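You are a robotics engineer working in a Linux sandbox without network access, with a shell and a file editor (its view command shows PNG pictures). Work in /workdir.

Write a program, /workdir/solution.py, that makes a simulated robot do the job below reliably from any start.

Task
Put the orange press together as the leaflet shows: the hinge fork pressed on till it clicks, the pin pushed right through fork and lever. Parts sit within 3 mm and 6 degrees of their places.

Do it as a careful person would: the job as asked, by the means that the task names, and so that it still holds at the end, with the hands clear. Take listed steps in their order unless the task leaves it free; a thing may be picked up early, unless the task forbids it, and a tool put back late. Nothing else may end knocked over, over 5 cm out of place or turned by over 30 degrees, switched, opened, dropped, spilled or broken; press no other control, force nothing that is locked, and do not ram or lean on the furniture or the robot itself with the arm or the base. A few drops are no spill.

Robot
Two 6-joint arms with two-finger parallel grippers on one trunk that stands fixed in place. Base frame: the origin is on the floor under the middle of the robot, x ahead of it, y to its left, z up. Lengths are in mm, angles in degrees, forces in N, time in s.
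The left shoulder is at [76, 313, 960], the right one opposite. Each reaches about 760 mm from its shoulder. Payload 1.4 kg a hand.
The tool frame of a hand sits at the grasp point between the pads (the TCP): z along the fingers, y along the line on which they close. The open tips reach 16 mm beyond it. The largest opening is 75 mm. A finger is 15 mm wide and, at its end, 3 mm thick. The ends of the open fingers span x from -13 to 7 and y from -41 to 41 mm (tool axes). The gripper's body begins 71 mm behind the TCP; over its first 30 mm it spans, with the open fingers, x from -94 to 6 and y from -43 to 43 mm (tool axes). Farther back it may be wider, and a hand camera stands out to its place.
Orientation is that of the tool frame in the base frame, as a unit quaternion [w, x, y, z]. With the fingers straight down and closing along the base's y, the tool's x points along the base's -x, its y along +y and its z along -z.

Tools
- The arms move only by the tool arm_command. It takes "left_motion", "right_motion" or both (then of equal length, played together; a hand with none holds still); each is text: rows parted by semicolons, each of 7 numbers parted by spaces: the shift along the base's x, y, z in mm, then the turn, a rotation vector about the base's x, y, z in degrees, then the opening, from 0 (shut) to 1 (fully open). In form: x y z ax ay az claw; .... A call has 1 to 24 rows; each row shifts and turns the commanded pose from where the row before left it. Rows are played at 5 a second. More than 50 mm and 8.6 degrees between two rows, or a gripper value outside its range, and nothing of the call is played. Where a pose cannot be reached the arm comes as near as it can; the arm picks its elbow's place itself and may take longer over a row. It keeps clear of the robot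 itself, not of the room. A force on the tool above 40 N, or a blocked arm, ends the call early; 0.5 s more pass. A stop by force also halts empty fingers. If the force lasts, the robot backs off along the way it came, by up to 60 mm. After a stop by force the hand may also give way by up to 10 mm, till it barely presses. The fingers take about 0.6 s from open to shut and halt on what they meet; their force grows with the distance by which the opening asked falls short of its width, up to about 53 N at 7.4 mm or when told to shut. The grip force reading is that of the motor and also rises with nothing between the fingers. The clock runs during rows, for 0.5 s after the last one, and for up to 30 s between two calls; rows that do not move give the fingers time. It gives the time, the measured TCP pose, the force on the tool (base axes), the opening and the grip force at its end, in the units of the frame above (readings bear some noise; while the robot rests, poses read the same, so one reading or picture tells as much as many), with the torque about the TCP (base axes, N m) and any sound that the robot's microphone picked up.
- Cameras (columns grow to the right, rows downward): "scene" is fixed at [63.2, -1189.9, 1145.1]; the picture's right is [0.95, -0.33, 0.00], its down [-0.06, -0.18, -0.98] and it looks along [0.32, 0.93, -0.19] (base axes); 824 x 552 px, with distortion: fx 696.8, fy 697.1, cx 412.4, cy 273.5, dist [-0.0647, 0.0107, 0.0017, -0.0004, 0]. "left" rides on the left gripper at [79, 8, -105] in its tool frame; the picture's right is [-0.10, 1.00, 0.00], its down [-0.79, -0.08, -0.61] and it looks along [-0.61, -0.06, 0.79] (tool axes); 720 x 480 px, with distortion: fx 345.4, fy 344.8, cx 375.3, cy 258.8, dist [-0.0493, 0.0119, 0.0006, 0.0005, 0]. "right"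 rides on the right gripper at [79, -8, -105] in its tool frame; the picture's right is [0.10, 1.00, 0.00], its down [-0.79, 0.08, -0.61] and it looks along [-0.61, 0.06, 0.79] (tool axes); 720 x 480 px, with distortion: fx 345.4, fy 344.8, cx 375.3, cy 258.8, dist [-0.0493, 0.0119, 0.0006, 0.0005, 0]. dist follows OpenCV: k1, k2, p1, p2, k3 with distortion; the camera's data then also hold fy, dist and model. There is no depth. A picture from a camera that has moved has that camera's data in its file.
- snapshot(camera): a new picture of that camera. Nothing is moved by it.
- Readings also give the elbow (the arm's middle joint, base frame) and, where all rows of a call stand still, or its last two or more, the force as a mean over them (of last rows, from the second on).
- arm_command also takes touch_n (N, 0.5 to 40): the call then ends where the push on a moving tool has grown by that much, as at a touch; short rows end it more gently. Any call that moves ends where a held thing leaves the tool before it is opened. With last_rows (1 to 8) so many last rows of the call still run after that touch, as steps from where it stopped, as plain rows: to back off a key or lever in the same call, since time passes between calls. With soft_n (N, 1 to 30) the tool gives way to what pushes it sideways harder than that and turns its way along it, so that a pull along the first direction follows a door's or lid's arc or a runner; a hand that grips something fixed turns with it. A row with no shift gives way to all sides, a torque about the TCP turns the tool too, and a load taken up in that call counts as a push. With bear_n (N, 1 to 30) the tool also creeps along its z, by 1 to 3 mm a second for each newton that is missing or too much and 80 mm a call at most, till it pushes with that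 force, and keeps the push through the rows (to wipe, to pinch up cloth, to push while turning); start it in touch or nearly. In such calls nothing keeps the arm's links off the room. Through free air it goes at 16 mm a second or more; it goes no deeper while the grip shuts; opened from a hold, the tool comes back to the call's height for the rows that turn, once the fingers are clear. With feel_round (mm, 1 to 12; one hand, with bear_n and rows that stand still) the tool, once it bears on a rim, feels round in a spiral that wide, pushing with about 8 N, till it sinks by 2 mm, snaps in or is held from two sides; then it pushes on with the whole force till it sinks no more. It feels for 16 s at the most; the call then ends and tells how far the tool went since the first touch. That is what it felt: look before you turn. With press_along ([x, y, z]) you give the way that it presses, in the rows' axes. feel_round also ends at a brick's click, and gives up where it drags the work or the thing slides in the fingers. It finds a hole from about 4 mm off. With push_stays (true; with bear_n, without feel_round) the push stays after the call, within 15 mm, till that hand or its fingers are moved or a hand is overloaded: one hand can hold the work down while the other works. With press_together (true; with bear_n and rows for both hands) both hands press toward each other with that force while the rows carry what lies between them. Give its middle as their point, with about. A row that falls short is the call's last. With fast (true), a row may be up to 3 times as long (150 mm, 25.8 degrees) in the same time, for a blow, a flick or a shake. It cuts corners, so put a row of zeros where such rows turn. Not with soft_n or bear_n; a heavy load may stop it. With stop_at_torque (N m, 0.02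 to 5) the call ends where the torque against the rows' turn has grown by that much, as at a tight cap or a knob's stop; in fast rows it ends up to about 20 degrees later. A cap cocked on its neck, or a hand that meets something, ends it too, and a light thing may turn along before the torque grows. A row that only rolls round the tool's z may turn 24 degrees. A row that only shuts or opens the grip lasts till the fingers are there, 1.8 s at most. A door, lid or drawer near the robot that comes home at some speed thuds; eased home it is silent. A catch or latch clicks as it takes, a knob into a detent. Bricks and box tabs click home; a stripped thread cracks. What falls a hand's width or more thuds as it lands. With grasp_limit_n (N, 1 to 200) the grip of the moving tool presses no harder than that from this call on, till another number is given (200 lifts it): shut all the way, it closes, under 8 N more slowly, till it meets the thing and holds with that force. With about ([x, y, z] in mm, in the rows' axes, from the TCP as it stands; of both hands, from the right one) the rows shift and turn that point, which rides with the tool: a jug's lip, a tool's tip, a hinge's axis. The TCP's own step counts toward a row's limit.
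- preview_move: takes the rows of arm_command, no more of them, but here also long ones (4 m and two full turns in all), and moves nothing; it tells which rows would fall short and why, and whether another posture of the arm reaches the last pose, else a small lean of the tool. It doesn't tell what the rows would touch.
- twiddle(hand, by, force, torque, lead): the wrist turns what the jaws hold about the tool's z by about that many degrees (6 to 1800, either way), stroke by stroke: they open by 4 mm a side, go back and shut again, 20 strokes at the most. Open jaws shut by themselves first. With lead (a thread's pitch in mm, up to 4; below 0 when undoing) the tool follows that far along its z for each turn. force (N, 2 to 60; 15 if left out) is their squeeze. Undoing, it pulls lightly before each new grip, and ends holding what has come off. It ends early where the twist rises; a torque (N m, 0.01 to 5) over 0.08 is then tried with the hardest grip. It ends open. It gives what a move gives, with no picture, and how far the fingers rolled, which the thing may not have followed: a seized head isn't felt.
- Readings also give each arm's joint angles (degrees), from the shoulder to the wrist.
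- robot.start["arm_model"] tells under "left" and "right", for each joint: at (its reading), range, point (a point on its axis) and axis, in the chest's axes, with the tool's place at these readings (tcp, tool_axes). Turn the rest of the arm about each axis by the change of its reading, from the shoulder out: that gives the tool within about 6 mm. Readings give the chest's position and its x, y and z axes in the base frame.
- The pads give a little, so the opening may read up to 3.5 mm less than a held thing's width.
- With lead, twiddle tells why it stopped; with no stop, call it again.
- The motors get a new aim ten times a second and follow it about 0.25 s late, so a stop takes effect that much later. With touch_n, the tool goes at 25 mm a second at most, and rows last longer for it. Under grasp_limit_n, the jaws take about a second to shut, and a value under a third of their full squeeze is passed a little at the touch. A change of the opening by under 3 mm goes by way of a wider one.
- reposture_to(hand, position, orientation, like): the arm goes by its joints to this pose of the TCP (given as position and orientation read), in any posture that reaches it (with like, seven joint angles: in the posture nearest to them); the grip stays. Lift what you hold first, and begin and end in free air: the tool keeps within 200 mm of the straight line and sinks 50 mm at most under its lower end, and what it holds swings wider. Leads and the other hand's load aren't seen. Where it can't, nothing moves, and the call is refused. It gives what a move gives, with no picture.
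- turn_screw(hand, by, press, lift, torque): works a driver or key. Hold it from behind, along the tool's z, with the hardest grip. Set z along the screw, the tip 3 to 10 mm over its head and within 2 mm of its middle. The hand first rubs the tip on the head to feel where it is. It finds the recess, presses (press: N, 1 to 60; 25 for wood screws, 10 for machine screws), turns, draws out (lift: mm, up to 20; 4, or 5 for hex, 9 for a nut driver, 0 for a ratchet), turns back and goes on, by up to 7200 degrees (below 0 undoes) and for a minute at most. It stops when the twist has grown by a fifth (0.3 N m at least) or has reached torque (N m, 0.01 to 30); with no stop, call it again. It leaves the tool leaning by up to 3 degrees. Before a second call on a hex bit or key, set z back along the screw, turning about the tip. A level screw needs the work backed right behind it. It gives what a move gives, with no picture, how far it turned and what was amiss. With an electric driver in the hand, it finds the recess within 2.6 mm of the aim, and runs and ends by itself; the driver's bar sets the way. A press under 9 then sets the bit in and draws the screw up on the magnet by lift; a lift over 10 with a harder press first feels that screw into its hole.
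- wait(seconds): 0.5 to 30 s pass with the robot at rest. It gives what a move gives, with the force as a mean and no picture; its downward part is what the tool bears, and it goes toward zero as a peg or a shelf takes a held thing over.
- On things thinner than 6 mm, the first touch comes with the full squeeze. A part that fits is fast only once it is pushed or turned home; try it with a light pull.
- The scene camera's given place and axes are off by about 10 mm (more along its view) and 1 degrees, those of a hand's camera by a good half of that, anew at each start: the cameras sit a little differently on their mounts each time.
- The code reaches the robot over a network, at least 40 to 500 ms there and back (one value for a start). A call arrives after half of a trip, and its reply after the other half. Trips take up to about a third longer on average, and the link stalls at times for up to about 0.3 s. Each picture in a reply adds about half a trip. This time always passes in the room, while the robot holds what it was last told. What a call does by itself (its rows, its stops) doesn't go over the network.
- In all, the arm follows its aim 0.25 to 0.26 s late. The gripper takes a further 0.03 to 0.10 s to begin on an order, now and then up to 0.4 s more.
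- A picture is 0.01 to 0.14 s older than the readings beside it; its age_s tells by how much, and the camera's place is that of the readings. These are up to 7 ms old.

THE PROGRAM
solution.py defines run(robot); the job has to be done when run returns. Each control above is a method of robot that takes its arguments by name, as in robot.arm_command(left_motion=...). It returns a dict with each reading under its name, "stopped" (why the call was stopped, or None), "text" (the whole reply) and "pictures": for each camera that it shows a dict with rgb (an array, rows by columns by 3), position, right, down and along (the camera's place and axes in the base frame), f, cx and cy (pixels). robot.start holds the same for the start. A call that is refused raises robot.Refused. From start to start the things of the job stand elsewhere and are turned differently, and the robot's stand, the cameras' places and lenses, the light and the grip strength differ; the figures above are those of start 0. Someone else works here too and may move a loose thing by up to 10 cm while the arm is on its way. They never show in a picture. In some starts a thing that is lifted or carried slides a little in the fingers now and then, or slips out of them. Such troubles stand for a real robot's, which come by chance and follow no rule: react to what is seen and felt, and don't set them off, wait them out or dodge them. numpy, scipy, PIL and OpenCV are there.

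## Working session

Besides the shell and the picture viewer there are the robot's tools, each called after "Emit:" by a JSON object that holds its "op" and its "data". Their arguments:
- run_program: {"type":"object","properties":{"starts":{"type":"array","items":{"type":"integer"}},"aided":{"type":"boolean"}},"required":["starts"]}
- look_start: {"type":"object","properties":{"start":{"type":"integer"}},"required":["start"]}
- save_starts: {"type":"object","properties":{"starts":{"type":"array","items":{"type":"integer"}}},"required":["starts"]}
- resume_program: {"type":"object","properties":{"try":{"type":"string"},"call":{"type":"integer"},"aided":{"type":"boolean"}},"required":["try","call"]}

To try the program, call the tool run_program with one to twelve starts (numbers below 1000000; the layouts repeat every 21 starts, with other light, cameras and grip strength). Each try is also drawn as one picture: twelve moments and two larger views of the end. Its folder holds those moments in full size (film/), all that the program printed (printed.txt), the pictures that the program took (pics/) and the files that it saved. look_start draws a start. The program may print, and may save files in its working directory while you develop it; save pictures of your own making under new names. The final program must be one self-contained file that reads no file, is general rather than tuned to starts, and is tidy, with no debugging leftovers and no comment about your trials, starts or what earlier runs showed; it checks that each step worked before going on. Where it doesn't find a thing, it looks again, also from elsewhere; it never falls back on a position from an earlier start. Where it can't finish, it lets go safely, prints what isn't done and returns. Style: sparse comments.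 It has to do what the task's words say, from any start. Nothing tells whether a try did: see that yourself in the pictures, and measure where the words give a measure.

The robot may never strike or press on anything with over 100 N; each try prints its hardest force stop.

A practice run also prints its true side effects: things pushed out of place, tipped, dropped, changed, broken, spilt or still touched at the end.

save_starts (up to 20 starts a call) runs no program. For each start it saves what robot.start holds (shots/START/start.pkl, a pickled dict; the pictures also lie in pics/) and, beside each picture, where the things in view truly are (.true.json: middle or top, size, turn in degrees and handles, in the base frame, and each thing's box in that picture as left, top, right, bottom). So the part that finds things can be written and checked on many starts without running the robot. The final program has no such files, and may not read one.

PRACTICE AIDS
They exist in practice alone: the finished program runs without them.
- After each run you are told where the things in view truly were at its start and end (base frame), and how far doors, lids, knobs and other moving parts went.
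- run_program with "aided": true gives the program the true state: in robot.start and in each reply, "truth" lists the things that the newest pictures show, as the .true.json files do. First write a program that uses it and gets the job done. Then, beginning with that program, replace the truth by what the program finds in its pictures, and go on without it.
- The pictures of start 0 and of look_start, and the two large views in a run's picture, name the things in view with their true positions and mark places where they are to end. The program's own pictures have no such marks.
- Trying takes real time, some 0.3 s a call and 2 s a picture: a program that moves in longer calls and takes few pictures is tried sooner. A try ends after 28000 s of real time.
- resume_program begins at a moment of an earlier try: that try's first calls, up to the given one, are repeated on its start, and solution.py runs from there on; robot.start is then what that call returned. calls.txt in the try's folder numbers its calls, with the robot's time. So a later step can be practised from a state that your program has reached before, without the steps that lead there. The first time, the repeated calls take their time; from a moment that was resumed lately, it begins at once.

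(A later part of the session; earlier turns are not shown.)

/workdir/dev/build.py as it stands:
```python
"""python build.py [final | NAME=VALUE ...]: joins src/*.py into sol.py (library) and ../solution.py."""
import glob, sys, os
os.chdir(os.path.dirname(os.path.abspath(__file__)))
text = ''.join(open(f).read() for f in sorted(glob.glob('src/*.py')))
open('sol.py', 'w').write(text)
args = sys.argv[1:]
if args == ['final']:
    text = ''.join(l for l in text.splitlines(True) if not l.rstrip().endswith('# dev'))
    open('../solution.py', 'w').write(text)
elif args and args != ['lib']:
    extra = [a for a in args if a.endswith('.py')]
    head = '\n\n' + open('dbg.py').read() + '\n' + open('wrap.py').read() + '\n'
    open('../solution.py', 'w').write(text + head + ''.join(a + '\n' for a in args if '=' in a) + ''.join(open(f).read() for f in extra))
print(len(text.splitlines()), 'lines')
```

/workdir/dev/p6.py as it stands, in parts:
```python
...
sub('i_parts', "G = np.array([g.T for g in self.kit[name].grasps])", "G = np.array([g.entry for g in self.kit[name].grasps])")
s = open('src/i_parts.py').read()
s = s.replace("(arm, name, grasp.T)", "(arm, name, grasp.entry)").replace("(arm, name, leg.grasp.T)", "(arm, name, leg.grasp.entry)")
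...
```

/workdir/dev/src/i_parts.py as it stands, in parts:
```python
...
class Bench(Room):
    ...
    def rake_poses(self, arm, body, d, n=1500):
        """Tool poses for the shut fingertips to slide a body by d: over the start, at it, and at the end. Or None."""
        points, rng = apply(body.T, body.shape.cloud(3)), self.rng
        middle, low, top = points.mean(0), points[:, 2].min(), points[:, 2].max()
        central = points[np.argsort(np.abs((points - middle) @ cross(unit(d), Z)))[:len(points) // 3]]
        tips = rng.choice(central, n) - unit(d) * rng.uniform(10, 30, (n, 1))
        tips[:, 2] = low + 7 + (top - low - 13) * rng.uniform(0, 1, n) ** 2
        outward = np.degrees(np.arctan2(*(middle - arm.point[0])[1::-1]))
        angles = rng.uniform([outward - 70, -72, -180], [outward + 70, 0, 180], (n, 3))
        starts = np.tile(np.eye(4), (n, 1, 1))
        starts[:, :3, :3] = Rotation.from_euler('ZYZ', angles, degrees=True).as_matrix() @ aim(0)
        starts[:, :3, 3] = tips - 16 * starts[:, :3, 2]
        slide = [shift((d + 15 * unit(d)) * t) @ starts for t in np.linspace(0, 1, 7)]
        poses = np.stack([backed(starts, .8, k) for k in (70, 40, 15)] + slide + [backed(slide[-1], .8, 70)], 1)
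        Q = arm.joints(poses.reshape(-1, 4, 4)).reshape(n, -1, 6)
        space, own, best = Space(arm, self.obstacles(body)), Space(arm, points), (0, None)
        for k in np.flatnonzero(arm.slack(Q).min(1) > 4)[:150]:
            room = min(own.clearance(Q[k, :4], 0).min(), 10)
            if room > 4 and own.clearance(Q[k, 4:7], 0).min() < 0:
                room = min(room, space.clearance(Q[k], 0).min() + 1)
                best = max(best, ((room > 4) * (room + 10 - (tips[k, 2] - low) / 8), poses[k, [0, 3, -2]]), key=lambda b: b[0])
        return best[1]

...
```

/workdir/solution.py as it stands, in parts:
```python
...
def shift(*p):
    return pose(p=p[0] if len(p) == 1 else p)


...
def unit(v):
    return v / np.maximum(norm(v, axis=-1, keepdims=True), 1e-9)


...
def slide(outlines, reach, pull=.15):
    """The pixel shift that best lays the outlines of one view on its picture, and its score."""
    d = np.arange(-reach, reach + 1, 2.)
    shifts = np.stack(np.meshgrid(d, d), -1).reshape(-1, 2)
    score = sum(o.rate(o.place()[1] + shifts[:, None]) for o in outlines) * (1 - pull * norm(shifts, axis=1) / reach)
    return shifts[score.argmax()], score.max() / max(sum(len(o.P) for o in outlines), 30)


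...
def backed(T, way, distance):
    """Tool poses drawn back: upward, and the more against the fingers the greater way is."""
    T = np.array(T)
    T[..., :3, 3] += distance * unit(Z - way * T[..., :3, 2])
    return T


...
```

```bash
cd /workdir; sed -n 1,420p solution.py
```

```text
"""Assembles the orange press: sleeve, ring bracket, funnel, strainer, fork, lever, pin."""
from contextlib import suppress
from functools import cached_property, lru_cache
from itertools import chain, islice

import cv2
import numpy as np
from scipy.optimize import least_squares
from scipy.spatial import cKDTree
from scipy.spatial.transform import Rotation

X, Y, Z = np.eye(3)
norm, inv = np.linalg.norm, np.linalg.inv


# ---------------------------------------------------------------- geometry

def rotv(v):
    return cv2.Rodrigues(np.array(v, float))[0]


def logr(R):
    return Rotation.from_matrix(R).as_rotvec()


def rot(axis, degrees):
    return rotv(axis * np.radians(degrees))


def pose(R=np.eye(3), p=(0, 0, 0)):
    T = np.eye(4)
    T[:3, :3], T[:3, 3] = R, p
    return T


def rigid(M):
    """The rotation nearest to M."""
    U, _, Vt = np.linalg.svd(M)
    return U @ Vt


def shift(*p):
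    return pose(p=p[0] if len(p) == 1 else p)


def shifted(T, d):
    return shift(d) @ T


def apply(T, points):
    return np.asarray(points, float) @ T[:3, :3].T + T[:3, 3]


def nudge(T, d):
    """T shifted by d[:3] and turned about its own origin by d[3:], in outer axes."""
    return pose(rotv(d[3:]) @ T[:3, :3], T[:3, 3] + d[:3])


def gap(A, B):
    """The nudge that takes A to B."""
    return np.r_[B[:3, 3] - A[:3, 3], logr(B[:3, :3] @ A[:3, :3].T)]


def apart(A, B):
    d = gap(A, B)
    return norm(d[:3]), np.degrees(norm(d[3:]))


def unit(v):
    return v / np.maximum(norm(v, axis=-1, keepdims=True), 1e-9)


def cross(a, b):
    return a[..., [1, 2, 0]] * b[..., [2, 0, 1]] - a[..., [2, 0, 1]] * b[..., [1, 2, 0]]


def dot(a, b):
    return (a * b).sum(-1)


def turned(v, axis, angle):
    c, s = np.cos(angle)[..., None], np.sin(angle)[..., None]
    return v * c + cross(axis, v) * s + axis * dot(axis, v)[..., None] * (1 - c)


def angle_about(axis, u, v):
    return np.arctan2(dot(axis, cross(u, v)), dot(u, v) - dot(axis, u) * dot(axis, v))


def heading(T):
    return np.degrees(np.arctan2(T[1, 0] - T[0, 1], T[0, 0] + T[1, 1]))


def skew(v):
    return np.array([[0, -v[2], v[1]], [v[2], 0, -v[0]], [-v[1], v[0], 0]])


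def aim(yaw, tilt=0, roll=0):
    """Fingers down, leaning by tilt toward the heading yaw, then rolled."""
    return rot(Z, yaw) @ rot(Y, -tilt) @ np.diag([-1., 1., -1.]) @ rot(Z, roll)


# ---------------------------------------------------------------- meshes

OTHER, ORANGE, BLACK, GOLD, GREY, STEEL = range(6)
PAINTED = (ORANGE, BLACK, GOLD, GREY)


def loft(rings, colour, bevel=0., hollow=False):
    """A closed surface through rings of points: capped, or joined end to end if hollow."""
    rings = np.array(rings, float)
    k, n = rings.shape[:2]
    i, j = [g.ravel() for g in np.mgrid[:k - 1 + hollow, :n]]
    a, b, c, d = i * n + j, i * n + (j + 1) % n, (i + 1) % k * n + (j + 1) % n, (i + 1) % k * n + j
    faces = [np.c_[a, b, c], np.c_[a, c, d]]
    if not hollow:
        j = np.arange(1, n - 1)
        faces += [np.c_[0 * j, j + 1, j], np.c_[0 * j, j, j + 1] + (k - 1) * n]
    V, F = rings.reshape(-1, 3), np.vstack(faces)
    return V, F if np.linalg.det(V[F]).sum() > 0 else F[:, ::-1], colour, bevel


def level(outline, z):
    return np.c_[outline, np.full(len(outline), z)]


def circle(r, n=40, x=0., y=0.):
    a = np.arange(n) * 2 * np.pi / n
    return np.c_[x + r * np.cos(a), y + r * np.sin(a)]


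def rect(x0, x1, y0, y1):
    return np.array([[x0, y0], [x1, y0], [x1, y1], [x0, y1]], float)


def square(side):
    return rect(-side / 2, side / 2, -side / 2, side / 2)


def rounded(corners, radii, n=6):
    out = []
    for a, b, c, r in zip(np.roll(corners, 1, 0), corners, np.roll(corners, -1, 0), radii):
        u, v = unit(b - a), unit(c - b)
        m, k = np.array([u[1], -u[0]]), np.array([v[1], -v[0]])
        t = np.arctan2(m[1], m[0]) + np.linspace(0, np.arccos(u @ v), n)
        out.append(b - r * (m + k) / (1 + m @ k) + r * np.c_[np.cos(t), np.sin(t)])
    return np.vstack(out)


def prism(outline, z0, z1, colour, bevel=0., hole=None):
    rings = [level(outline, z0), level(outline, z1)]
    if hole is not None:
        rings += [level(hole, z1), level(hole, z0)]
    return loft(rings, colour, bevel, hole is not None)


def lathe(profile, colour, n=40, x=0., bevel=0., hollow=False):
    return loft([level(circle(r, n, x), z) for r, z in profile], colour, bevel, hollow)


def moved(piece, T):
    return (apply(T, piece[0]), piece[1][:, ::int(np.sign(np.linalg.det(T)))], *piece[2:])


class Shape:
    def __init__(self, *pieces):
        first = np.cumsum([0] + [len(p[0]) for p in pieces])
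        self.V = np.vstack([p[0] for p in pieces])
        self.F = np.vstack([p[1] + o for p, o in zip(pieces, first)])
        self.colour, bevel = [np.concatenate([np.full(len(p[1]), p[k]) for p in pieces]) for k in (2, 3)]
        a, b, c = self.V[self.F].transpose(1, 0, 2)
        self.area = norm(cross(b - a, c - a), axis=1) / 2
        self.N = unit(cross(b - a, c - a))
        self.level = dot(self.N, a)
        ends = np.stack([self.F, np.roll(self.F, -1, 1)], -1).reshape(-1, 2)
        pairs = np.argsort(ends.min(1) * len(self.V) + ends.max(1), kind='stable').reshape(-1, 2)
        bend = dot(self.N[pairs[:, 0] // 3], self.N[pairs[:, 1] // 3])
        pairs, bend = pairs[bend < .9999], bend[bend < .9999]
        self.E, self.sides = ends[pairs[:, 0]], pairs // 3
        self.along = unit(self.V[self.E[:, 1]] - self.V[self.E[:, 0]])
        self.convex = dot(cross(*self.N[self.sides].transpose(1, 0, 2)), self.along) > 0
        self.crease = bend < .75
        self.bevel = bevel[self.sides[:, 0]] * (self.crease & self.convex)
        self.middle = (self.V.min(0) + self.V.max(0)) / 2
        self.radius = norm(self.V - self.middle, axis=1).max()

    @lru_cache(maxsize=None)
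    def cloud(self, step):
        """Surface points about step apart."""
        rng = np.random.default_rng(0)
        n = int(8 * self.area.sum() / step ** 2)
        tri = self.V[self.F[rng.choice(len(self.F), n, p=self.area / self.area.sum())]]
        P = np.vstack([self.V, (tri * rng.dirichlet([1, 1, 1], n)[..., None]).sum(1)])
        P = P[np.argsort(-norm(P - self.middle, axis=1))]
        return P[np.unique(np.floor(P / step), axis=0, return_index=True)[1]]


# ---------------------------------------------------------------- the kit and the hand
# Every part's frame has the axes of the finished press: x from ring to column, z up.

ALONG_Y = pose(np.array([[1., 0, 0], [0, 0, -1], [0, 1, 0]]))
RING_X = -79.4
EYE_Z = 44
HOLE_Z = 41.2
FORK_Z = 127


def base_shape():
    plate = rounded(np.array([[-155., -65], [29.9, -49.9], [29.9, 49.9], [-155, 65]]), (29.6, 20, 20, 29.6))
    column = [level(square(side), z) for side, z in ((17.9, 15), (17.9, 142.9), (14.7, 145))]
    return Shape(prism(plate, 3.2, 15, ORANGE, 2.2), loft(column, STEEL, .3))


@lru_cache(maxsize=None)
def leaflet_shape():
    return Shape(moved(prism(rect(-210, 210, 0, 2), 0, 306, GREY), pose(rot(X, -30))))


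def sleeve_shape():
    return Shape(prism(rounded(square(26.6), [3.1] * 4, 4), 0, 74, BLACK, .3, rounded(square(18.9), [.2] * 4, 4)))


def ring_shape():
    return Shape(prism(square(29.4), 0, 34.5, ORANGE, .7, square(18.1)),
                 prism(circle(47.5, 48, RING_X), .6, 10.4, ORANGE, .1, circle(39.6, 48, RING_X)),
                 prism(rect(RING_X + 41.5, -14, -10.8, 10.8), .6, 10.4, ORANGE))


def funnel_shape():
    profile = [(17.4, 0), (38.7, 22.2), (38.7, 34.3), (46.8, 34.3), (46.8, 62.1), (44.2, 62.1), (44.2, 37.3), (36.4, 37.3),
               (36.4, 22.5), (6.2, 5), (6.2, 0)]
    return Shape(lathe(profile, STEEL, 48, hollow=True))


def strainer_shape():
    cone = [(19.5, 19.1), (19.4, 28), (16.3, 37), (9.2, 45.5), (.5, 50.5)]
    pan = [(1, 16), (39.6, 16), (39.6, 0), (43, 0), (43, 19.1), (1, 19.1)]
    return Shape(lathe(pan, STEEL, 48, bevel=.3), lathe(cone, STEEL, 20))


def fork_shape():
    a = np.radians(np.arange(0, 181, 15))
    cheek = np.r_[np.c_[14.9 * np.cos(a), HOLE_Z + 14.9 * np.sin(a)], [[-14.9, 24], [0, 24], [14.9, 24]]]
    hole = np.roll(circle(4.2, 16, 0, HOLE_Z), 2, 0)
    return Shape(prism(square(29.3), 0, 24.9, ORANGE, 1), prism(rect(16.8, 20.8, -14.9, 14.9), 12.6, 44.2, ORANGE, 1),
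                 *[moved(prism(cheek, y, y + 6.25, ORANGE, .3, hole), ALONG_Y) for y in (8.75, -15)])


BAR = shift(0, 0, EYE_Z) @ pose(rot(Y, 2.6))


def lever_shape():
    dome = [(35.6, 0), (34.8, 13), (29.9, 26), (24.6, 36.2), (13.7, 46.2), (13.7, 48)]
    lengthwise = BAR @ pose(rot(Y, 90))
    return Shape(moved(prism(circle(16.5, 24, 0, EYE_Z), -7.9, 7.9, ORANGE, .3, circle(4.3, 24, 0, EYE_Z)), ALONG_Y),
                 moved(loft([level(rect(-14.4, 1.4, -8, 8), x) for x in np.linspace(-129, -8, 5)], ORANGE, .3), lengthwise),
                 moved(prism(circle(11.7, 24, -5.9), -196.8, -127.7, BLACK, 2.4), lengthwise),
                 lathe(dome, ORANGE, 32, -79.1))


def pin_shape():
    lay = pose(rot(X, -90))
    return Shape(moved(prism(circle(10.4, 6), -22, 0, GOLD, .3), lay),
                 moved(lathe([(3.85, 0), (3.85, 34.8), (2.9, 35.8)], STEEL, 20), lay))


def blade(z, outer):
    z, outer = [16, -10.7, -25] + z, [3, 7.6, 13.5] + outer
    back, inner = [-5.5, -28.5, -42.4, -75, -92], [0, .6, 2, 3.2, 6.4]
    return loft([level(rect(b, 7.1, i, o), h) for h, b, i, o in zip(z, back, inner, outer)], BLACK, .5)


@lru_cache(maxsize=None)
def hand_shape(side, width):
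    """The fingers at an opening, in the tool frame. The two hands mirror each other."""
    mirror, out = np.diag([1., -1, 1, 1]), shift(0, width / 2, 0)
    pieces = [moved(blade([-49, -63.3], [23.5, 23.6]), out), moved(blade([-53.2, -61.4], [25.3, 25.2]), mirror @ out),
              moved(prism(rect(-35, 6.2, -35.1, 24.3), -69.3, -62.3, BLACK, .5), out),
              prism(rect(-94, 3, -43, 43), -100, -72, OTHER), prism(rect(-40, -10, -43, 43), -72, -66, OTHER),
              lathe([(30, -190), (30, -100)], OTHER, 10, -44)]
    return Shape(*[moved(p, mirror) if side == 'right' else p for p in pieces])


@lru_cache(maxsize=None)
def hand_spheres(side, width):
    skin = hand_shape(side, width).cloud(7)
    skin = skin[skin[:, 2] > -70]
    skin = skin[(skin[:, 2] > -15) | (np.arange(len(skin)) % 3 == 0)]
    y = 8 if side == 'left' else -8
    balls = [(x, y, -87, 21) for x in (-78, -44, -10) for y in (-28, 0, 28)]
    balls += [(-44, 0, z, 40) for z in (-112, -135, -160)] + [(x, y, -112, 12) for x in (10, 30, 50)] + [(85, y, -112, 26)]
    balls = np.array(balls, float)
    return np.r_[skin, balls[:, :3]], np.r_[np.zeros(len(skin)), balls[:, 3]]


class Grasp:
    """The tool frame T in a part's frame. Only a firm grasp may put the part in its seat.
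    Where the hand takes it from another pose, entry, the closing fingers turn the part into line."""

    def __init__(self, T, width, spare, cost, firm, entry=None):
        self.T, self.width, self.open, self.cost, self.firm = T, width, min(width + spare, 75), cost, firm
        self.entry = T if entry is None else entry


def pinches(point, closing, width, past, most=180, step=10, toward=-Z, floor=None, spare=24, cost=0., firm=True):
    """Grasps that close on a point, at leans of up to most. The tips go past it by so much, or down to a floor."""
    grasps = []
    for lean in np.radians(np.arange(-most, min(most + 1, 180), step)):
        approach = turned(toward, closing, lean)
        if floor is not None:
            past = (point[2] - floor - 6.3 * abs(np.sin(lean))) / np.cos(lean)
        for c in (closing, -closing):
            R = np.c_[cross(c, approach), c, approach]
            grasps.append(Grasp(pose(R, point - R @ [1, 0, 16 - past]), width, spare, cost, firm))
    return grasps


def copies(grasps, poses):
    return [Grasp(T @ g.T, g.width, g.open - g.width, g.cost, g.firm, T @ g.entry) for T in poses for g in grasps]


def askew(grasps, point, degrees):
    """The same grasps, taken with the hand turned either way about the upright through a point."""
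    return [Grasp(g.T, g.width, g.open - g.width, g.cost, g.firm, pose(rot(Z, a), point) @ shift(-point) @ g.T)
            for g in grasps for a in (-degrees, degrees)]


def spins(axis, step, span=360):
    return [pose(rot(axis, a)) for a in range(0, span, step)]


def resting(shape, up):
    """The pose of a shape on a plane at height 0, with its direction up pointing up."""
    up = unit(np.array(up, float))
    R = rotv(unit(cross(up, Z) + 1e-6 * X) * np.arccos(up[2]))
    return pose(R, (0, 0, -(shape.V @ up).min()))


class Part:
    """A part comes to its seat along way, over the length travel, mouth first. It looks the same in the poses alike.
    blob is the colour, size and place of the patch by which it is spotted; ups are the ways it lies if it falls.
    It is a close fit in the directions tight, is free to turn about spin, and is pushed home with push at most.
    It goes in by steps no longer than stride."""

    def __init__(self, shape, weight, seat, travel, blob, grasps, ups, alike=(np.eye(4),), mouth=(0, 0, 0),
                 way=-Z, tight=(X, Y), spin=0 * X, push=-10 * Z, stride=22):
        self.shape, self.weight, self.seat, self.travel = shape, weight, shift(seat), travel
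        self.way, self.tight, self.spin, self.push, self.stride = way, np.array(tight), spin, push, stride
        self.stop = unit(push - way * (push @ way))
        self.colour, self.size, self.anchor = blob[0], blob[1], np.array(blob[2], float)
        self.holds, self.alike, self.round, self.mouth = grasps, alike, len(alike) > 12, np.array(mouth, float)
        self.rests = [resting(shape, up) for up in [Z, *ups]]

    @cached_property
    def grasps(self):
        tree = cKDTree(self.shape.cloud(3))
        spheres = [hand_spheres('left', round(g.open)) for g in self.holds]
        return [g for g, (centres, radii) in zip(self.holds, spheres)
                if (tree.query(apply(g.entry, centres - 4 * Z), distance_upper_bound=45)[0] - radii).min() > 2.5]

    def turns(self, rest):
        """How many headings look the same when it lies as rest."""
        return sum((rest @ S)[2, :3] @ rest[2, :3] > .999 for S in self.alike)

    def twin(self, T, like):
        """The change of the part's frame that brings the pose T nearest to like and leaves its looks."""
        M = inv(T) @ like
        if self.round:
            return pose(rot(Z, heading(M)))
        return min(self.alike, key=lambda S: apart(S, M)[1])


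BASE = Part(base_shape(), 0, (0, 0, 0), 0, (ORANGE, 130, (-62, 0, 15)), [], [])
BASE.rests = [np.eye(4)]


def make_kit():
    at = lambda *p: np.array(p, float)
    ends = [np.eye(4), pose(rot(X, 180), 74 * Z)]
    tube = pinches(at(0, 0, 64), Y, 26.5, 9, 120, cost=.4) + pinches(at(0, 0, 52), Y, 26.5, 9, 80)
    collar = pinches(at(0, 0, 18), Y, 30, 11) + pinches(at(0, 0, 26), X, 30, 9, 60, spare=20, cost=.5)
    band = (pinches(at(-43.5, 0, 5.3), X, 8, 2.5, step=30, cost=2, firm=False)
            + pinches(at(-43.5, 0, 5.5), Z, 9.6, 8, 60, 30, X, cost=3, firm=False))
    far = [g for g in pinches(at(-43.5, 0, 5.3), X, 8, 0, 50, 5, floor=.5, cost=2.5, firm=False) if g.T[2, 2] > -.8]
    round_ring = [pose(rot(Z, a), RING_X * X) for a in range(-120, 121, 15)]
    band, far = copies(band, round_ring[::2]), copies(far, round_ring)
    rim = pinches(at(45.4, 0, 54), X, 3, 10, 70, spare=22)
    neck = pinches(at(0, 22.5, 28), X, 70.5, 5, 0, toward=Z, cost=4, firm=False)
    cone = pinches(at(0, 0, 27), X, 38, 0, 50, floor=20, spare=18)
    edge = pinches(at(33, 0, 9.5), Z, 19, 6, 60, 30, -X, spare=20, cost=2, firm=False)
    wall = pinches(at(41.3, 0, 5), X, 3.4, 8, 60, 20, Z, spare=22, cost=2, firm=False)
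    cheeks = (pinches(at(0, 0, 29), Y, 30, 12) + pinches(at(0, 0, 15), Y, 30, 10, cost=.8)
              + pinches(at(3, 0, 21), X, 35.5, 10, cost=.8))
    bar = [g for x in (-60, -85, -110) for g in pinches(at(x, 0, 6.5), Y, 16, 8, 60, cost=abs(x + 85) / 50)]
    handle = copies(pinches(at(-142, 0, 0), Y, 23, 9, 45, 15, cost=2), spins(X, 15))
    head = pinches(at(0, -13.5, 0), X, 20.5, 0, 50, floor=-8.5)
    shaft = pinches(at(0, 16, 0), X, 7.7, 0, 50, floor=-8.5, cost=3, firm=False)
    shaft += askew(pinches(at(0, 21, 0), X, 7.7, 0, 40, floor=-8.5, spare=34, cost=4, firm=False), at(0, 21, 0), 40)
    flats = pinches(at(0, -11, 0), Z, 18, 8, 180, 20, X, cost=2)
    return {
        'sleeve': Part(sleeve_shape(), 0.3, (0, 0, 16), 129, (BLACK, 30, (0, 0, 40)),
                       copies(copies(tube, spins(Z, 90, 180)), ends), [X], [S @ E for E in ends for S in spins(Z, 90)]),
        'ring': Part(ring_shape(), 0.8, (0, 0, 89.7), 55.3, (ORANGE, 32, (0, 0, 20)), collar + band + far,
                     [(.21, 0, -.98), (-.36, .93, 0), (-.36, -.93, 0)]),
        'funnel': Part(funnel_shape(), 0.9, (RING_X, 0, 66.1), 35, (GREY, 85, (0, 0, 50)),
                       copies(rim + neck, spins(Z, 20)), [(.72, 0, .69), X, -Z], spins(Z, 20), mouth=(0, 0, 22)),
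        'strainer': Part(strainer_shape(), 0.6, (RING_X, 0, 103.2), 25, (GREY, 85, (0, 0, 20)),
                         copies(cone, spins(Z, 20, 180)) + copies(edge + wall, spins(Z, 20)), [(.59, 0, -.81), X],
                         spins(Z, 20)),
        'fork': Part(fork_shape(), 0.4, (0, 0, FORK_Z), 145 - FORK_Z, (ORANGE, 34, (0, 0, 25)), cheeks,
                     [Y, -Y, X, -X, (-.58, 0, -.81), (-.9, 0, .43)], push=-20 * Z),
        'lever': Part(lever_shape(), 2, (0, 0, FORK_Z + HOLE_Z - EYE_Z), 31.4, (ORANGE, 65, (-79, 0, 25)),
                      copies(bar, [BAR]) + copies(handle, [BAR @ shift(0, 0, 5.9)]),
                      [(-.02, .85, -.53), (-.02, -.85, -.53), (-.06, 0, -1), (.48, 0, .87)], mouth=(0, 0, EYE_Z - 12),
                      tight=[Y], push=6 * X - 2 * Z),
        'pin': Part(pin_shape(), 0.2, (0, -15, FORK_Z + HOLE_Z), 36, (GOLD, 22, (0, -11, 0)),
                    copies(head + shaft, spins(Y, 60)) + copies(flats, spins(Y, 60, 180)), [Y], spins(Y, 60), (0, 36, 0),
                    way=Y, tight=(X, Z), spin=Y, push=7 * Y, stride=9),
    }
```

```bash
cd /workdir/dev; python - <<'E'
import re
p='src/i_parts.py'; s=open(p).read()
s=s.replace("        slide = [shift((d + 15 * unit(d)) * t) @ starts for t in np.linspace(0, 1, 7)]\n        poses = np.stack([backed(starts, .8, k) for k in (70, 40, 15)] + slide + [backed(slide[-1], .8, 70)], 1)",
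"        sweep = [shift((d + 15 * unit(d)) * t) @ starts for t in np.linspace(0, 1, 7)]\n        poses = np.stack([backed(starts, .8, k) for k in (70, 40, 15)] + sweep + [backed(sweep[-1], .8, 70)], 1)")
open(p,'w').write(s)
E
python build.py final; python lint.py ../solution.py; awk 'length>128' ../solution.py; grep -nE "log\(|shot\(|mark\(|DEG|open\(|truth|# dev" ../solution.py; sed -n 420,900p ../solution.py
```

```text
2207 lines
unused attrs set()
unused globals []
983:        picture = self.robot.snapshot(camera=self.side)['pictures'][self.side]
1000:        """Takes the camera pose that a fit gave the view as the truth near this posture."""


# ---------------------------------------------------------------- pictures

def ramp(x, low, high):
    return np.clip((x - low) / (high - low), 0, 1)


def sample(image, uv, border=cv2.BORDER_REPLICATE):
    return cv2.remap(image, uv.astype(np.float32), None, cv2.INTER_LINEAR, borderMode=border).astype(np.float32)


def packed(shares):
    return (np.clip(shares, 0, 1) * 255).astype(np.uint8)


def share(image, uv, border=cv2.BORDER_REPLICATE):
    return sample(image, uv, border) / 255


class Body:
    def __init__(self, shape, T, rest=np.eye(4), rims_only=False):
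        self.shape, self.T, self.rest, self.rims_only = shape, T, rest, rims_only


BEAM = loft([level(rect(60, 159, 805, 853), y) for y in np.linspace(-450, 450, 13)], OTHER)
STAND = Body(Shape(moved(BEAM, ALONG_Y)), np.eye(4))


class View:
    """A picture with the pose T of its camera and the fingers that stand in it."""

    def __init__(self, picture, T, white=np.ones(3), hand=None):
        self.picture, self.rgb, self.T, self.white, self.hand = picture, picture['rgb'], T, white, hand
        self.f = np.array([picture['f'], picture.get('fy', picture['f'])])
        self.c = np.array([picture['cx'], picture['cy']])
        self.dist = np.array(picture.get('dist', np.zeros(5)), float)
        self.size = np.array(self.rgb.shape[1::-1])

    def pixel(self, P):
        """Pixels of points given in the camera's frame."""
        xy = np.clip(P[..., :2] / np.maximum(P[..., 2:], 1e-3), -2, 2)
        k1, k2, p1, p2 = self.dist[:4]
        x, y, r = xy[..., 0], xy[..., 1], dot(xy, xy)
        skewed = np.stack([2 * p1 * x * y + p2 * (r + 2 * x * x), p1 * (r + 2 * y * y) + 2 * p2 * x * y], -1)
        return (xy * (1 + k1 * r + k2 * r * r)[..., None] + skewed) * self.f + self.c

    def project(self, P):
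        return self.pixel(apply(inv(self.T), P))

    def rays(self, uv):
        K = np.array([[self.f[0], 0, self.c[0]], [0, self.f[1], self.c[1]], [0, 0, 1]])
        xy = cv2.undistortPoints(np.array(uv, float).reshape(-1, 1, 2), K, self.dist)[:, 0]
        return np.c_[xy, np.ones(len(xy))]

    def onto(self, uv, z):
        d = self.rays(uv) @ self.T[:3, :3].T
        return self.T[:3, 3] + d * (z - self.T[2, 3]) / np.minimum(d[:, 2:], -1e-3)

    def inside(self, uv, margin=3):
        return ((uv >= margin) & (uv < self.size - 1 - margin)).all(-1)

    def occluders(self, bodies):
        return list(bodies) + ([Body(self.hand.shape, self.T @ self.hand.T), STAND] if self.hand else [])

    def cover(self, bodies, margin=2):
        """The pixels that these bodies or the hand take up."""
        mask = np.zeros(self.rgb.shape[:2], np.uint8)
        for body in self.occluders(bodies):
            M, s = inv(self.T) @ body.T, body.shape
            V = apply(M, s.V)
            faces = s.F[(s.N @ inv(M)[:3, 3] > s.level) & (V[s.F, 2] > 5).all(1)]
            for corners in np.rint(self.pixel(V)).astype(np.int32)[faces]:
                cv2.fillConvexPoly(mask, corners, 255)
        return cv2.dilate(mask, np.ones((2 * margin + 1,) * 2, np.uint8))

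    @cached_property
    def image(self):
        return cv2.GaussianBlur(np.ascontiguousarray(self.rgb, np.uint8), (0, 0), .6)

    @cached_property
    def classes(self):
        """For each pixel, how much it looks like each of the parts' colours."""
        r, g, b = np.moveaxis(self.image / self.white.astype(np.float32) + 2, -1, 0)
        bright = np.percentile(r[::8, ::8], 80)
        hue = (g - b) / np.maximum(r - b, 1)
        dark = ramp(r, .34 * bright, .24 * bright) * ramp(g / r, .46, .6)
        orange = ramp(g / r, .8, .66) * ramp(hue, .56, .44) * (1 - dark)
        gold = ramp(b / r, .56, .42) * ramp(hue, .48, .58)
        grey = ramp(b / r, .82, .95)
        black = np.maximum(ramp(r, .62 * bright, .42 * bright) * ramp(b / r, .6, .8), dark)
        return packed(np.stack([orange, black, gold, grey], -1))

    @cached_property
    def masks(self):
        return cv2.split(self.classes)

    @cached_property
    def light(self):
        return packed(ramp(self.image[..., 0] / np.percentile(self.image[::8, ::8, 0], 80), .4, .55))

    @cached_property
    def wood(self):
        grey = self.masks[GREY - 1] * (self.image.max(2) < 245)
        return np.minimum(self.light, 255 - np.maximum(self.masks[ORANGE - 1], grey))

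    @cached_property
    def ridges(self):
        """Edge strength, from 0 to 1, across each of 8 directions."""
        image = np.sqrt(self.image + np.float32(8))
        gx, gy = cv2.Scharr(image, -1, 1, 0) / 32, cv2.Scharr(image, -1, 0, 1) / 32
        xx, xy, yy = dot(gx, gx), dot(gx, gy), dot(gy, gy)
        strength = np.sqrt(xx + yy)
        strength *= strength / (strength + .3) / (cv2.dilate(strength, np.ones((3, 3))) + 1e-3)
        angle = np.arctan2(2 * xy, xx - yy)
        layers = [packed(strength * np.maximum(np.cos(angle - k * np.pi / 4), 0) ** 2) for k in range(8)]
        return [cv2.GaussianBlur(cv2.dilate(layer, np.ones((3, 3))), (0, 0), 1.2) for layer in layers]


def cast(view, bodies, rays):
    """Depth, body index and face of the first hit along rays in the camera's frame."""
    depth, who, face = np.full(len(rays), 1e6), np.full(len(rays), -1), np.zeros(len(rays), int)
    for k, body in enumerate(bodies):
        s, M = body.shape, inv(view.T) @ body.T
        c = apply(M, s.middle)
        near = np.flatnonzero(norm(cross(unit(rays), c), axis=1) < s.radius)
        front = np.flatnonzero(s.N @ inv(M)[:3, 3] - s.level > .01)
        if not len(near) or not len(front):
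            continue
        tri = apply(M, s.V)[s.F[front]]
        if (tri[..., 2] > 1).all():
            xy, span = tri[..., :2] / tri[..., 2:], rays[near, :2]
            keep = ((xy.max(1) > span.min(0)) & (xy.min(1) < span.max(0))).all(1)
            tri, front = tri[keep], front[keep]
        if not len(front):
            continue
        planes = cross(tri[:, [1, 2, 0]], tri[:, [2, 0, 1]])
        planes = (planes / dot(planes[:, 0], tri[:, 0])[:, None, None]).transpose(1, 2, 0)
        a, b, c = rays[near].astype(np.float32) @ planes.astype(np.float32)
        closeness = (a + b + c) * (np.minimum(np.minimum(a, b), c) >= 0)
        best = closeness.argmax(1)
        d = 1 / np.maximum(closeness[np.arange(len(near)), best], 1e-6)
        hit = d < depth[near] - 1e-2
        depth[near[hit]], who[near[hit]], face[near[hit]] = d[hit], k, front[best[hit]]
    return depth, who, face


class Outline:
    """Points on the edges of a body that a view can see, with the colours on both sides."""

    def __init__(self, view, body, others=(), step=3.5, most=400, margin=3):
        self.view, self.body = view, body
        s, M = body.shape, inv(view.T) @ body.T
        eye = inv(M)[:3, 3]
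        facing = (s.N @ eye > s.level)[s.sides]
        rim = (facing[:, 0] != facing[:, 1]) & s.convex
        V = apply(M, s.V)
        e = np.flatnonzero((rim | facing.all(1) & s.crease) & (V[s.E][..., 2] > 20).all(1))
        length = norm(np.diff(view.pixel(V)[s.E[e]], axis=1)[:, 0], axis=1)
        at = np.arange(.5, length.sum(), max(step, length.sum() / most / 1.5))
        k = np.searchsorted(np.cumsum(length), at)
        e, t = e[k], ((np.cumsum(length)[k] - at) / length[k])[:, None]
        P = s.V[s.E[e, 0]] * t + s.V[s.E[e, 1]] * (1 - t)
        n1, n2 = s.N[s.sides[e]].transpose(1, 0, 2)
        out = unit(cross(s.along[e], P - eye))
        out *= np.sign(dot(out, n1 + n2))[:, None]
        round_off = np.where(rim[e, None], out, unit(n1 + n2)) - (n1 + n2) / np.maximum(1 + dot(n1, n2), .5)[:, None]
        C = apply(M, P)
        keep = view.inside(view.pixel(C), margin)
        e, P, C, out, round_off = [a[keep] for a in (e, P, C, out, round_off)]
        aside = out @ M[:3, :3].T * (2.5 * C[:, 2:] / view.f[0])
        probes = np.vstack([C, C - aside, C + aside, C - 2.5 * aside, C + 2.5 * aside])
        bodies = [body] + [b for b in view.occluders(others) if b is not body]
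        depth, who, face = [a.reshape(5, -1) for a in cast(view, bodies, probes / probes[:, 2:])]
        keep = (depth[0] > C[:, 2] - .7) & ~((who > 0) & (depth < C[:, 2] - 4))[1:].any(0)
        colour, normal = np.zeros(who.shape, int), np.zeros(who.shape + (3,))
        for k, b in enumerate(bodies):
            colour[who == k], normal[who == k] = b.shape.colour[face[who == k]], b.shape.N[face[who == k]] @ b.T[:3, :3].T
        alike = (colour[1] == colour[2]) & (dot(normal[1], normal[2]) > .93) & (np.abs(depth[1] - depth[2]) < 12)
        keep &= ~alike & (who[1] == 0) & (rim[e] | (who[2] == 0)) & (colour[1] != OTHER)
        if body.rims_only:
            keep &= who[2] != 0
        self.edge, self.rim = e[keep], rim[e[keep]]
        self.P, self.out = (P + round_off * s.bevel[e, None])[keep], out[keep]
        self.inner, self.outer = colour[1, keep], colour[2, keep]
        self.blur = (s.bevel[e] * view.f[0] / C[:, 2] * np.where(rim[e], .1, .6))[keep]

    def place(self):
        """Camera-frame points, their pixels, and the pixel directions across their edges."""
        M = inv(self.view.T) @ self.body.T
        C = apply(M, self.P)
        uv = self.view.pixel(C)
        along = unit(self.view.pixel(C + self.body.shape.along[self.edge] @ M[:3, :3].T * .1) - uv)
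        across = along[:, ::-1] * [1, -1]
        return C, uv, across * np.sign(dot(across, self.view.pixel(C + self.out @ M[:3, :3].T * .1) - uv))[:, None]

    def rate(self, uv):
        """How well the picture bears out each row of pixel places for these points."""
        across, weight = self.place()[2], np.where(self.rim, 1., .5)
        sector = np.rint(np.arctan2(across[:, 1], across[:, 0]) * 8 / np.pi).astype(int) % 8
        looks = [(self.view.ridges[k], sector == k, 0, 1) for k in range(8)]
        for colour in set(self.inner) & set(PAINTED):
            mask, own = self.view.masks[colour - 1], self.inner == colour
            looks += [(mask, own, -3, .5), (mask, own & (self.outer != colour), 3, -.5)]
        return sum((gain * share(image, uv[:, pick] + aside * across[pick], cv2.BORDER_CONSTANT) @ weight[pick]
                    for image, pick, aside, gain in looks if pick.any()), np.zeros(len(uv)))

    def match(self, reach):
        """Looks across each edge point for the picture's edge, up to reach pixels away."""
        _, uv, across = self.place()
        if not len(uv):
            self.target, self.across, self.weight = uv, across, np.zeros(0)
            return
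        s = np.arange(-np.ceil(reach) - 3, np.ceil(reach) + 3.1, .5)
        line = uv[:, None] + across[:, None] * s[:, None]
        along = across[:, None, ::-1] * [1, -1]
        profile = sum(sample(self.view.image, line + along * k) for k in (-1.2, 0, 1.2)) / 3
        change, tint = profile[:, 7:-5] - profile[:, 5:-7], unit(profile[:, 6:-6])
        slope = norm(change, axis=-1) + 1.5 * norm(change - dot(change, tint)[..., None] * tint, axis=-1)
        rows = np.arange(len(uv))
        classes = np.dstack([np.zeros(line.shape[:2]), share(self.view.classes, line)])
        own = classes[rows, :, np.minimum(self.inner, GREY)]
        painted = np.isin(self.inner, PAINTED)[:, None]
        bounded = painted & (self.inner != self.outer)[:, None]
        agree = np.where(painted, .1 + own[:, 2:-10], 1) * np.where(bounded, 1.3 - own[:, 10:-2], 1)
        contrast = slope / (slope + 3 + .06 * norm(profile[:, 6:-6], axis=-1))
        s = s[6:-6]
        peak = np.zeros(slope.shape, bool)
        peak[:, 1:-1] = (slope[:, 1:-1] > slope[:, :-2]) & (slope[:, 1:-1] >= slope[:, 2:])
        k = np.clip((peak * contrast * agree * np.exp(-(s / reach) ** 2)).argmax(1), 1, len(s) - 2)
        a, b, c = slope[rows, k - 1], slope[rows, k], slope[rows, k + 1]
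        offset = s[k] + .25 * np.clip((a - c) / np.minimum(a - 2 * b + c, -1e-6), -1, 1)
        self.target, self.across = uv + across * offset[:, None], across
        self.weight = peak[rows, k] * ramp(contrast[rows, k], .1, .55) * np.minimum(agree[rows, k], 1)

    def misses(self):
        return dot(self.view.pixel(apply(inv(self.view.T) @ self.body.T, self.P)) - self.target, self.across)

    def hits(self):
        return self.weight * np.exp(-(self.misses() / (1.5 + self.blur)) ** 2)

    def support(self, pick=slice(None)):
        """The share of the edge points that lie on edges in the picture."""
        return np.mean(self.hits()[pick]) if len(self.P) else 0.

    def weakest(self):
        """The support among the edges of the direction that has least of it."""
        n = self.across
        return np.linalg.eigvals(np.linalg.solve(n.T @ n + 4 * np.eye(2), n.T * self.hits() @ n)).real.min()

    def in_sight(self):
        """The share of the body's edges that is neither hidden nor out of the picture."""
        return len(self.P) / max(len(Outline(View(self.view.picture, self.view.T), self.body, margin=-2000).P), 1)

    def slopes(self):
        """How the misses change with a nudge of the body and with one of the camera."""
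        W = apply(self.body.T, self.P)
        C = apply(inv(self.view.T), W)
        g = np.c_[self.across * self.view.f / C[:, 2:], -dot(self.across * self.view.f, C[:, :2]) / C[:, 2] ** 2]
        g = g @ self.view.T[:3, :3].T
        return np.c_[g, cross(W - self.body.T[:3, 3], g)], -np.c_[g, cross(W - self.view.T[:3, 3], g)]


class Tie:
    """A prior: the frame `at` of b lies at T in the frame `on` of a (or in the room), to within mm and degrees."""

    def __init__(self, b, mm, degrees, a=None, T=None, at=np.eye(4), on=np.eye(4)):
        self.a, self.b, self.at, self.on = a or Body(None, np.eye(4)), b, at, on
        self.T = inv(self.a.T @ on) @ b.T @ at if T is None else T
        self.W = np.diag(1 / np.r_[np.ones(3) * mm, np.ones(3) * np.radians(degrees)])

    def terms(self):
        A, B = self.a.T @ self.on, self.b.T @ self.at
        slopes = []
        for sign, owner in ((1, self.b), (-1, self.a)):
            lever = np.eye(6)
            lever[:3, 3:] = -skew(B[:3, 3] - owner.T[:3, 3])
            slopes.append((owner, sign * self.W @ np.kron(np.eye(2), A[:3, :3].T) @ lever))
        return self.W @ gap(self.T, inv(A) @ B), slopes


def fit(pairs, ties, others=(), reaches=(8, 5, 3, 2, 2)):
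    """Moves the tied views and bodies until, in each pair, the body's edges lie on those in the picture."""
    free = list({id(t.b): t.b for t in ties}.values())
    at = {id(v): slice(6 * k, 6 * k + 6) for k, v in enumerate(free)}
    for n, reach in enumerate(reaches):
        if n % 2 == 0 and (n == 0 or n < len(reaches) - 1):
            outlines = [Outline(v, b, others) for v, b in pairs]
        for o in outlines:
            o.match(reach)
        for _ in range(3):
            terms = [t.terms() for t in ties]
            for o in outlines:
                miss, scale = o.misses(), np.hypot(np.where(o.rim, 1., 1.5), o.blur)
                w = np.sqrt(o.weight) / (1 + (miss / ((.45 * reach - .4) * scale)) ** 2) / scale / max(1, reach / 2)
                terms.append((w * miss, list(zip((o.body, o.view), (w[:, None] * J for J in o.slopes())))))
            H, g = 1e-9 * np.eye(6 * len(free)), np.zeros(6 * len(free))
            for miss, slopes in terms:
                slopes = [(at[id(v)], J) for v, J in slopes if id(v) in at]
                for i, A in slopes:
                    g[i] += A.T @ miss
                    for j, B in slopes:
                        H[i, j] += A.T @ B
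            step = -np.linalg.solve(H, g)
            for v in free:
                v.T = nudge(v.T, step[at[id(v)]])
    return outlines, inv(H)


def slide(outlines, reach, pull=.15):
    """The pixel shift that best lays the outlines of one view on its picture, and its score."""
    d = np.arange(-reach, reach + 1, 2.)
    shifts = np.stack(np.meshgrid(d, d), -1).reshape(-1, 2)
    score = sum(o.rate(o.place()[1] + shifts[:, None]) for o in outlines) * (1 - pull * norm(shifts, axis=1) / reach)
    return shifts[score.argmax()], score.max() / max(sum(len(o.P) for o in outlines), 30)


def roam(body, views, others, mm, degrees, scales=(1, .5, .25), seed=0):
    """Moves a body to the pose near its own that the views bear out best, by random trials that narrow down."""
    rng = np.random.default_rng(seed)
    for scale in scales:
        outlines = [Outline(v, body, others, step=5, most=70) for v in views]
        middle = apply(body.T, body.shape.middle)
        d = scale * rng.normal(size=(2500, 6)) * np.repeat([mm, np.radians(degrees)], 3) * rng.uniform(0, 1, (2500, 1)) ** .3
        R = Rotation.from_rotvec(d[:, 3:]).as_matrix()
        score = sum(o.rate(o.view.project((apply(body.T, o.P) - middle) @ R.transpose(0, 2, 1) + middle + d[:, None, :3]))
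                    for o in outlines if len(o.P))
        k = np.argmax(score)
        body.T = pose(R[k], middle + d[k, :3]) @ shift(-middle) @ body.T
    return body


def register(view, bodies, reach, others=(), spins=(0,), mm=15, degrees=4):
    """Moves the camera so that bodies of known place fall on their pictures. Returns outlines and covariance."""
    start, best = view.T, []
    for spin in spins:
        view.T = start @ pose(rot(Z, spin))
        outlines = [Outline(view, b, [*bodies, *others], step=5, most=120, margin=-reach / 2) for b in bodies]
        pixels, score = slide(outlines, reach)
        middle = view.project(apply(bodies[0].T, bodies[0].shape.middle))
        seen, meant = unit(view.rays([middle + pixels, middle]))
        best.append((score, view.T @ pose(rotv(cross(seen, meant)))))
    view.T = max(best, key=lambda b: b[0])[1]
    reaches = (12, 8, 6, 4, 3, 2, 2) if reach > 15 else (6, 4, 3, 2, 2)
    return fit([(view, b) for b in bodies], [Tie(view, mm, degrees, T=start)], [*bodies, *others], reaches)


def support(outlines, least=40):
    counts = [len(o.P) for o in outlines]
    return np.dot(counts, [o.support() for o in outlines]) / max(sum(counts), least)


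def credit(outlines):
    """The support, or less where it comes from edges of one direction or from a small piece of the body."""
    shown = [o for o in outlines if len(o.P)]
    if not shown:
        return 0.
    weakest = np.average([o.weakest() for o in shown], weights=[len(o.P) for o in shown])
    return min(support(shown), weakest + .12) * ramp(max(o.in_sight() for o in shown), -.2, .6)


# ---------------------------------------------------------------- arms

class Dropped(Exception):
    pass


class Arm:
    """One arm. 'Read' poses and joints are the motors'; all others are corrected by what the camera has seen."""

    # Joint offsets, sag of four joints per metre of lever, shoulder shift, tool nudge.
    PRIOR = np.r_[np.zeros(6), np.radians([0, 0, 8, 0]), np.zeros(9)]
    SPREAD = np.r_[np.radians([1.2, 1.2, 1.2, 2.5, 2.5, 2.5, 1.5, 1.5, 5, 4]), [1.] * 3, [.8] * 3, np.radians([.3] * 3)]
    SOFTNESS = np.radians([.7, .7, .9, 5.5, 5.7, 8]) / 1000

    def __init__(self, robot, side):
        self.robot, self.side, self.sign = robot, side, 1 if side == 'left' else -1
        start = robot.start
        model = start['arm_model'][side]
        live = [k for k, axis in enumerate(model['axis']) if any(axis)]
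        chest = pose(rigid(np.transpose(start['chest axes'])), start['chest position'])
        self.home, self.range = np.radians(model['at'])[live], np.radians(model['range'])[live]
        self.point, self.axis = apply(chest, model['point'])[live], unit(np.array(model['axis'])[live] @ chest[:3, :3].T)
        self.flange = chest @ pose(rigid(np.transpose(model['tool_axes'])), model['tcp'])
        self.wrist = self.point[4] + self.axis[4] * (self.axis[4] @ (self.point[5] - self.point[4]))
        self.errors, self.bias, self.sightings = self.PRIOR.copy(), np.eye(4), []
        self.load, self.hold, self.pinch, self.weight = None, None, 0., 0.
        self.parked, self.heard, self.lag = False, '', np.zeros(6)
        self.note(start)
        self.command, self.opening = self.read.copy(), 75.
        picture = start['pictures'][side]
        self.mount = self.drawn_mount = inv(self.read) @ camera_pose(picture)
        fingers = picture['rgb'][-50:].reshape(-1, 3).astype(float)
        white = np.median(fingers[fingers.sum(1) < np.percentile(fingers.sum(1), 70)], 0)
        self.white = (white + 1) / (white[0] + 1)

    def chain(self, q):
        """Tool poses, joint points and joint axes for rows of joint angles."""
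        q = np.atleast_2d(q)
        R, t, points, axes = np.tile(np.eye(3), (len(q), 1, 1)), np.zeros((len(q), 3)), [], []
        for p, a, angle in zip(self.point, self.axis, (q - self.home).T):
            points.append(R @ p + t)
            axes.append(R @ a)
            K, angle = skew(a), angle[:, None, None]
            R = R @ (np.eye(3) + np.sin(angle) * K + (1 - np.cos(angle)) * (K @ K))
            t = points[-1] - R @ p
        T = np.tile(np.eye(4), (len(q), 1, 1))
        T[:, :3, :3], T[:, :3, 3] = R, t
        return T @ self.flange, np.stack(points, 1), np.stack(axes, 1)

    def solve(self, T):
        """Joint angles, elbow up, for tool poses; the elbow is stretched where they are too far."""
        T = np.reshape(T, (-1, 4, 4))
        P, A, n = self.point, self.axis, self.axis[1]
        x0, z0 = self.flange[:3, 0], self.flange[:3, 2]
        wrist = T[:, :3, :3] @ apply(inv(self.flange), self.wrist) + T[:, :3, 3]
        swing = angle_about(A[0], self.wrist - P[0], wrist - P[0])
        wrist, x, z = [turned(v, A[0], -swing) for v in (wrist - P[0], T[:, :3, 0], T[:, :3, 2])]
        pitch = angle_about(n, z0, z)
        span = wrist + P[0] - turned(self.wrist - P[3], n, pitch) - P[1]
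        upper, fore = P[2] - P[1], P[3] - P[2]
        bend = (dot(span, span) - upper @ upper - fore @ fore) / (2 * norm(upper) * norm(fore))
        elbow = np.arccos(np.clip(bend, -1, 1)) - angle_about(n, upper, fore)
        shoulder = angle_about(n, upper + turned(fore, n, elbow), span)
        x, z = turned(x, n, -pitch), turned(z, n, -pitch)
        yaw = angle_about(A[4], z0, z)
        roll = angle_about(A[5], x0, turned(x, A[4], -yaw))
        q = self.home + np.c_[swing, shoulder, elbow, pitch - shoulder - elbow, yaw, roll]
        middle = self.range.mean(1)
        return (q - middle + np.pi) % (2 * np.pi) - np.pi + middle

    def slack(self, q):
        """Degrees left to the nearest joint limit or to a stretched elbow."""
        low, high = np.degrees(q - self.range[:, 0]), np.degrees(self.range[:, 1] - q)
        return np.minimum(low - [0, 0, 24, 0, 12, 0], high - [0, 0, 12, 0, 12, 0]).min(-1)

    def offsets(self, q, errors):
        T, points, axes = self.chain(q)
        hand = T[:, :3, :3] @ [-44, 0, -120] + T[:, :3, 3]
        lever = dot(axes, cross(hand[:, None] - points, -Z)) / 1000
        return errors[:6] + lever * np.r_[0, errors[6:10], 0]

    def tools(self, q, errors=None):
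        """Where the tool is at these read joint angles."""
        e = self.errors if errors is None else errors
        return shift(e[10:13]) @ self.chain(q + self.offsets(q, e))[0] @ nudge(np.eye(4), e[13:]) @ self.bias

    def joints(self, T):
        """The read joint angles that bring the tool to these poses."""
        e = self.errors
        q = self.solve(shift(-e[10:13]) @ T @ inv(nudge(np.eye(4), e[13:]) @ self.bias))
        return q - self.offsets(q - e[:6], e)

    @property
    def q(self):
        return self.solve(self.read)[0]

    @property
    def tool(self):
        return self.tools(self.q)[0]

    def give(self, q, point, force):
        """How far the joints yield to a force on a point of the tool."""
        T, points, axes = self.chain(q)
        lever = (T[:, :3, :3] @ point + T[:, :3, 3])[:, None] - points
        return (self.SOFTNESS * dot(axes, cross(lever, np.reshape(force, (-1, 1, 3))))).reshape(np.shape(q))

    def droop(self, q):
        return 0 * q if self.load is None else self.give(q, apply(self.hold, self.load.shape.middle), -self.weight * Z)

    @property
    def asked(self):
        q = self.solve(self.command)[0]
        return q + self.droop(q)

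    @property
    def aimed(self):
        return self.tools(self.asked)[0]

    def note(self, reply):
        quaternion = np.roll(reply[self.side + '_orientation'], -1)
```

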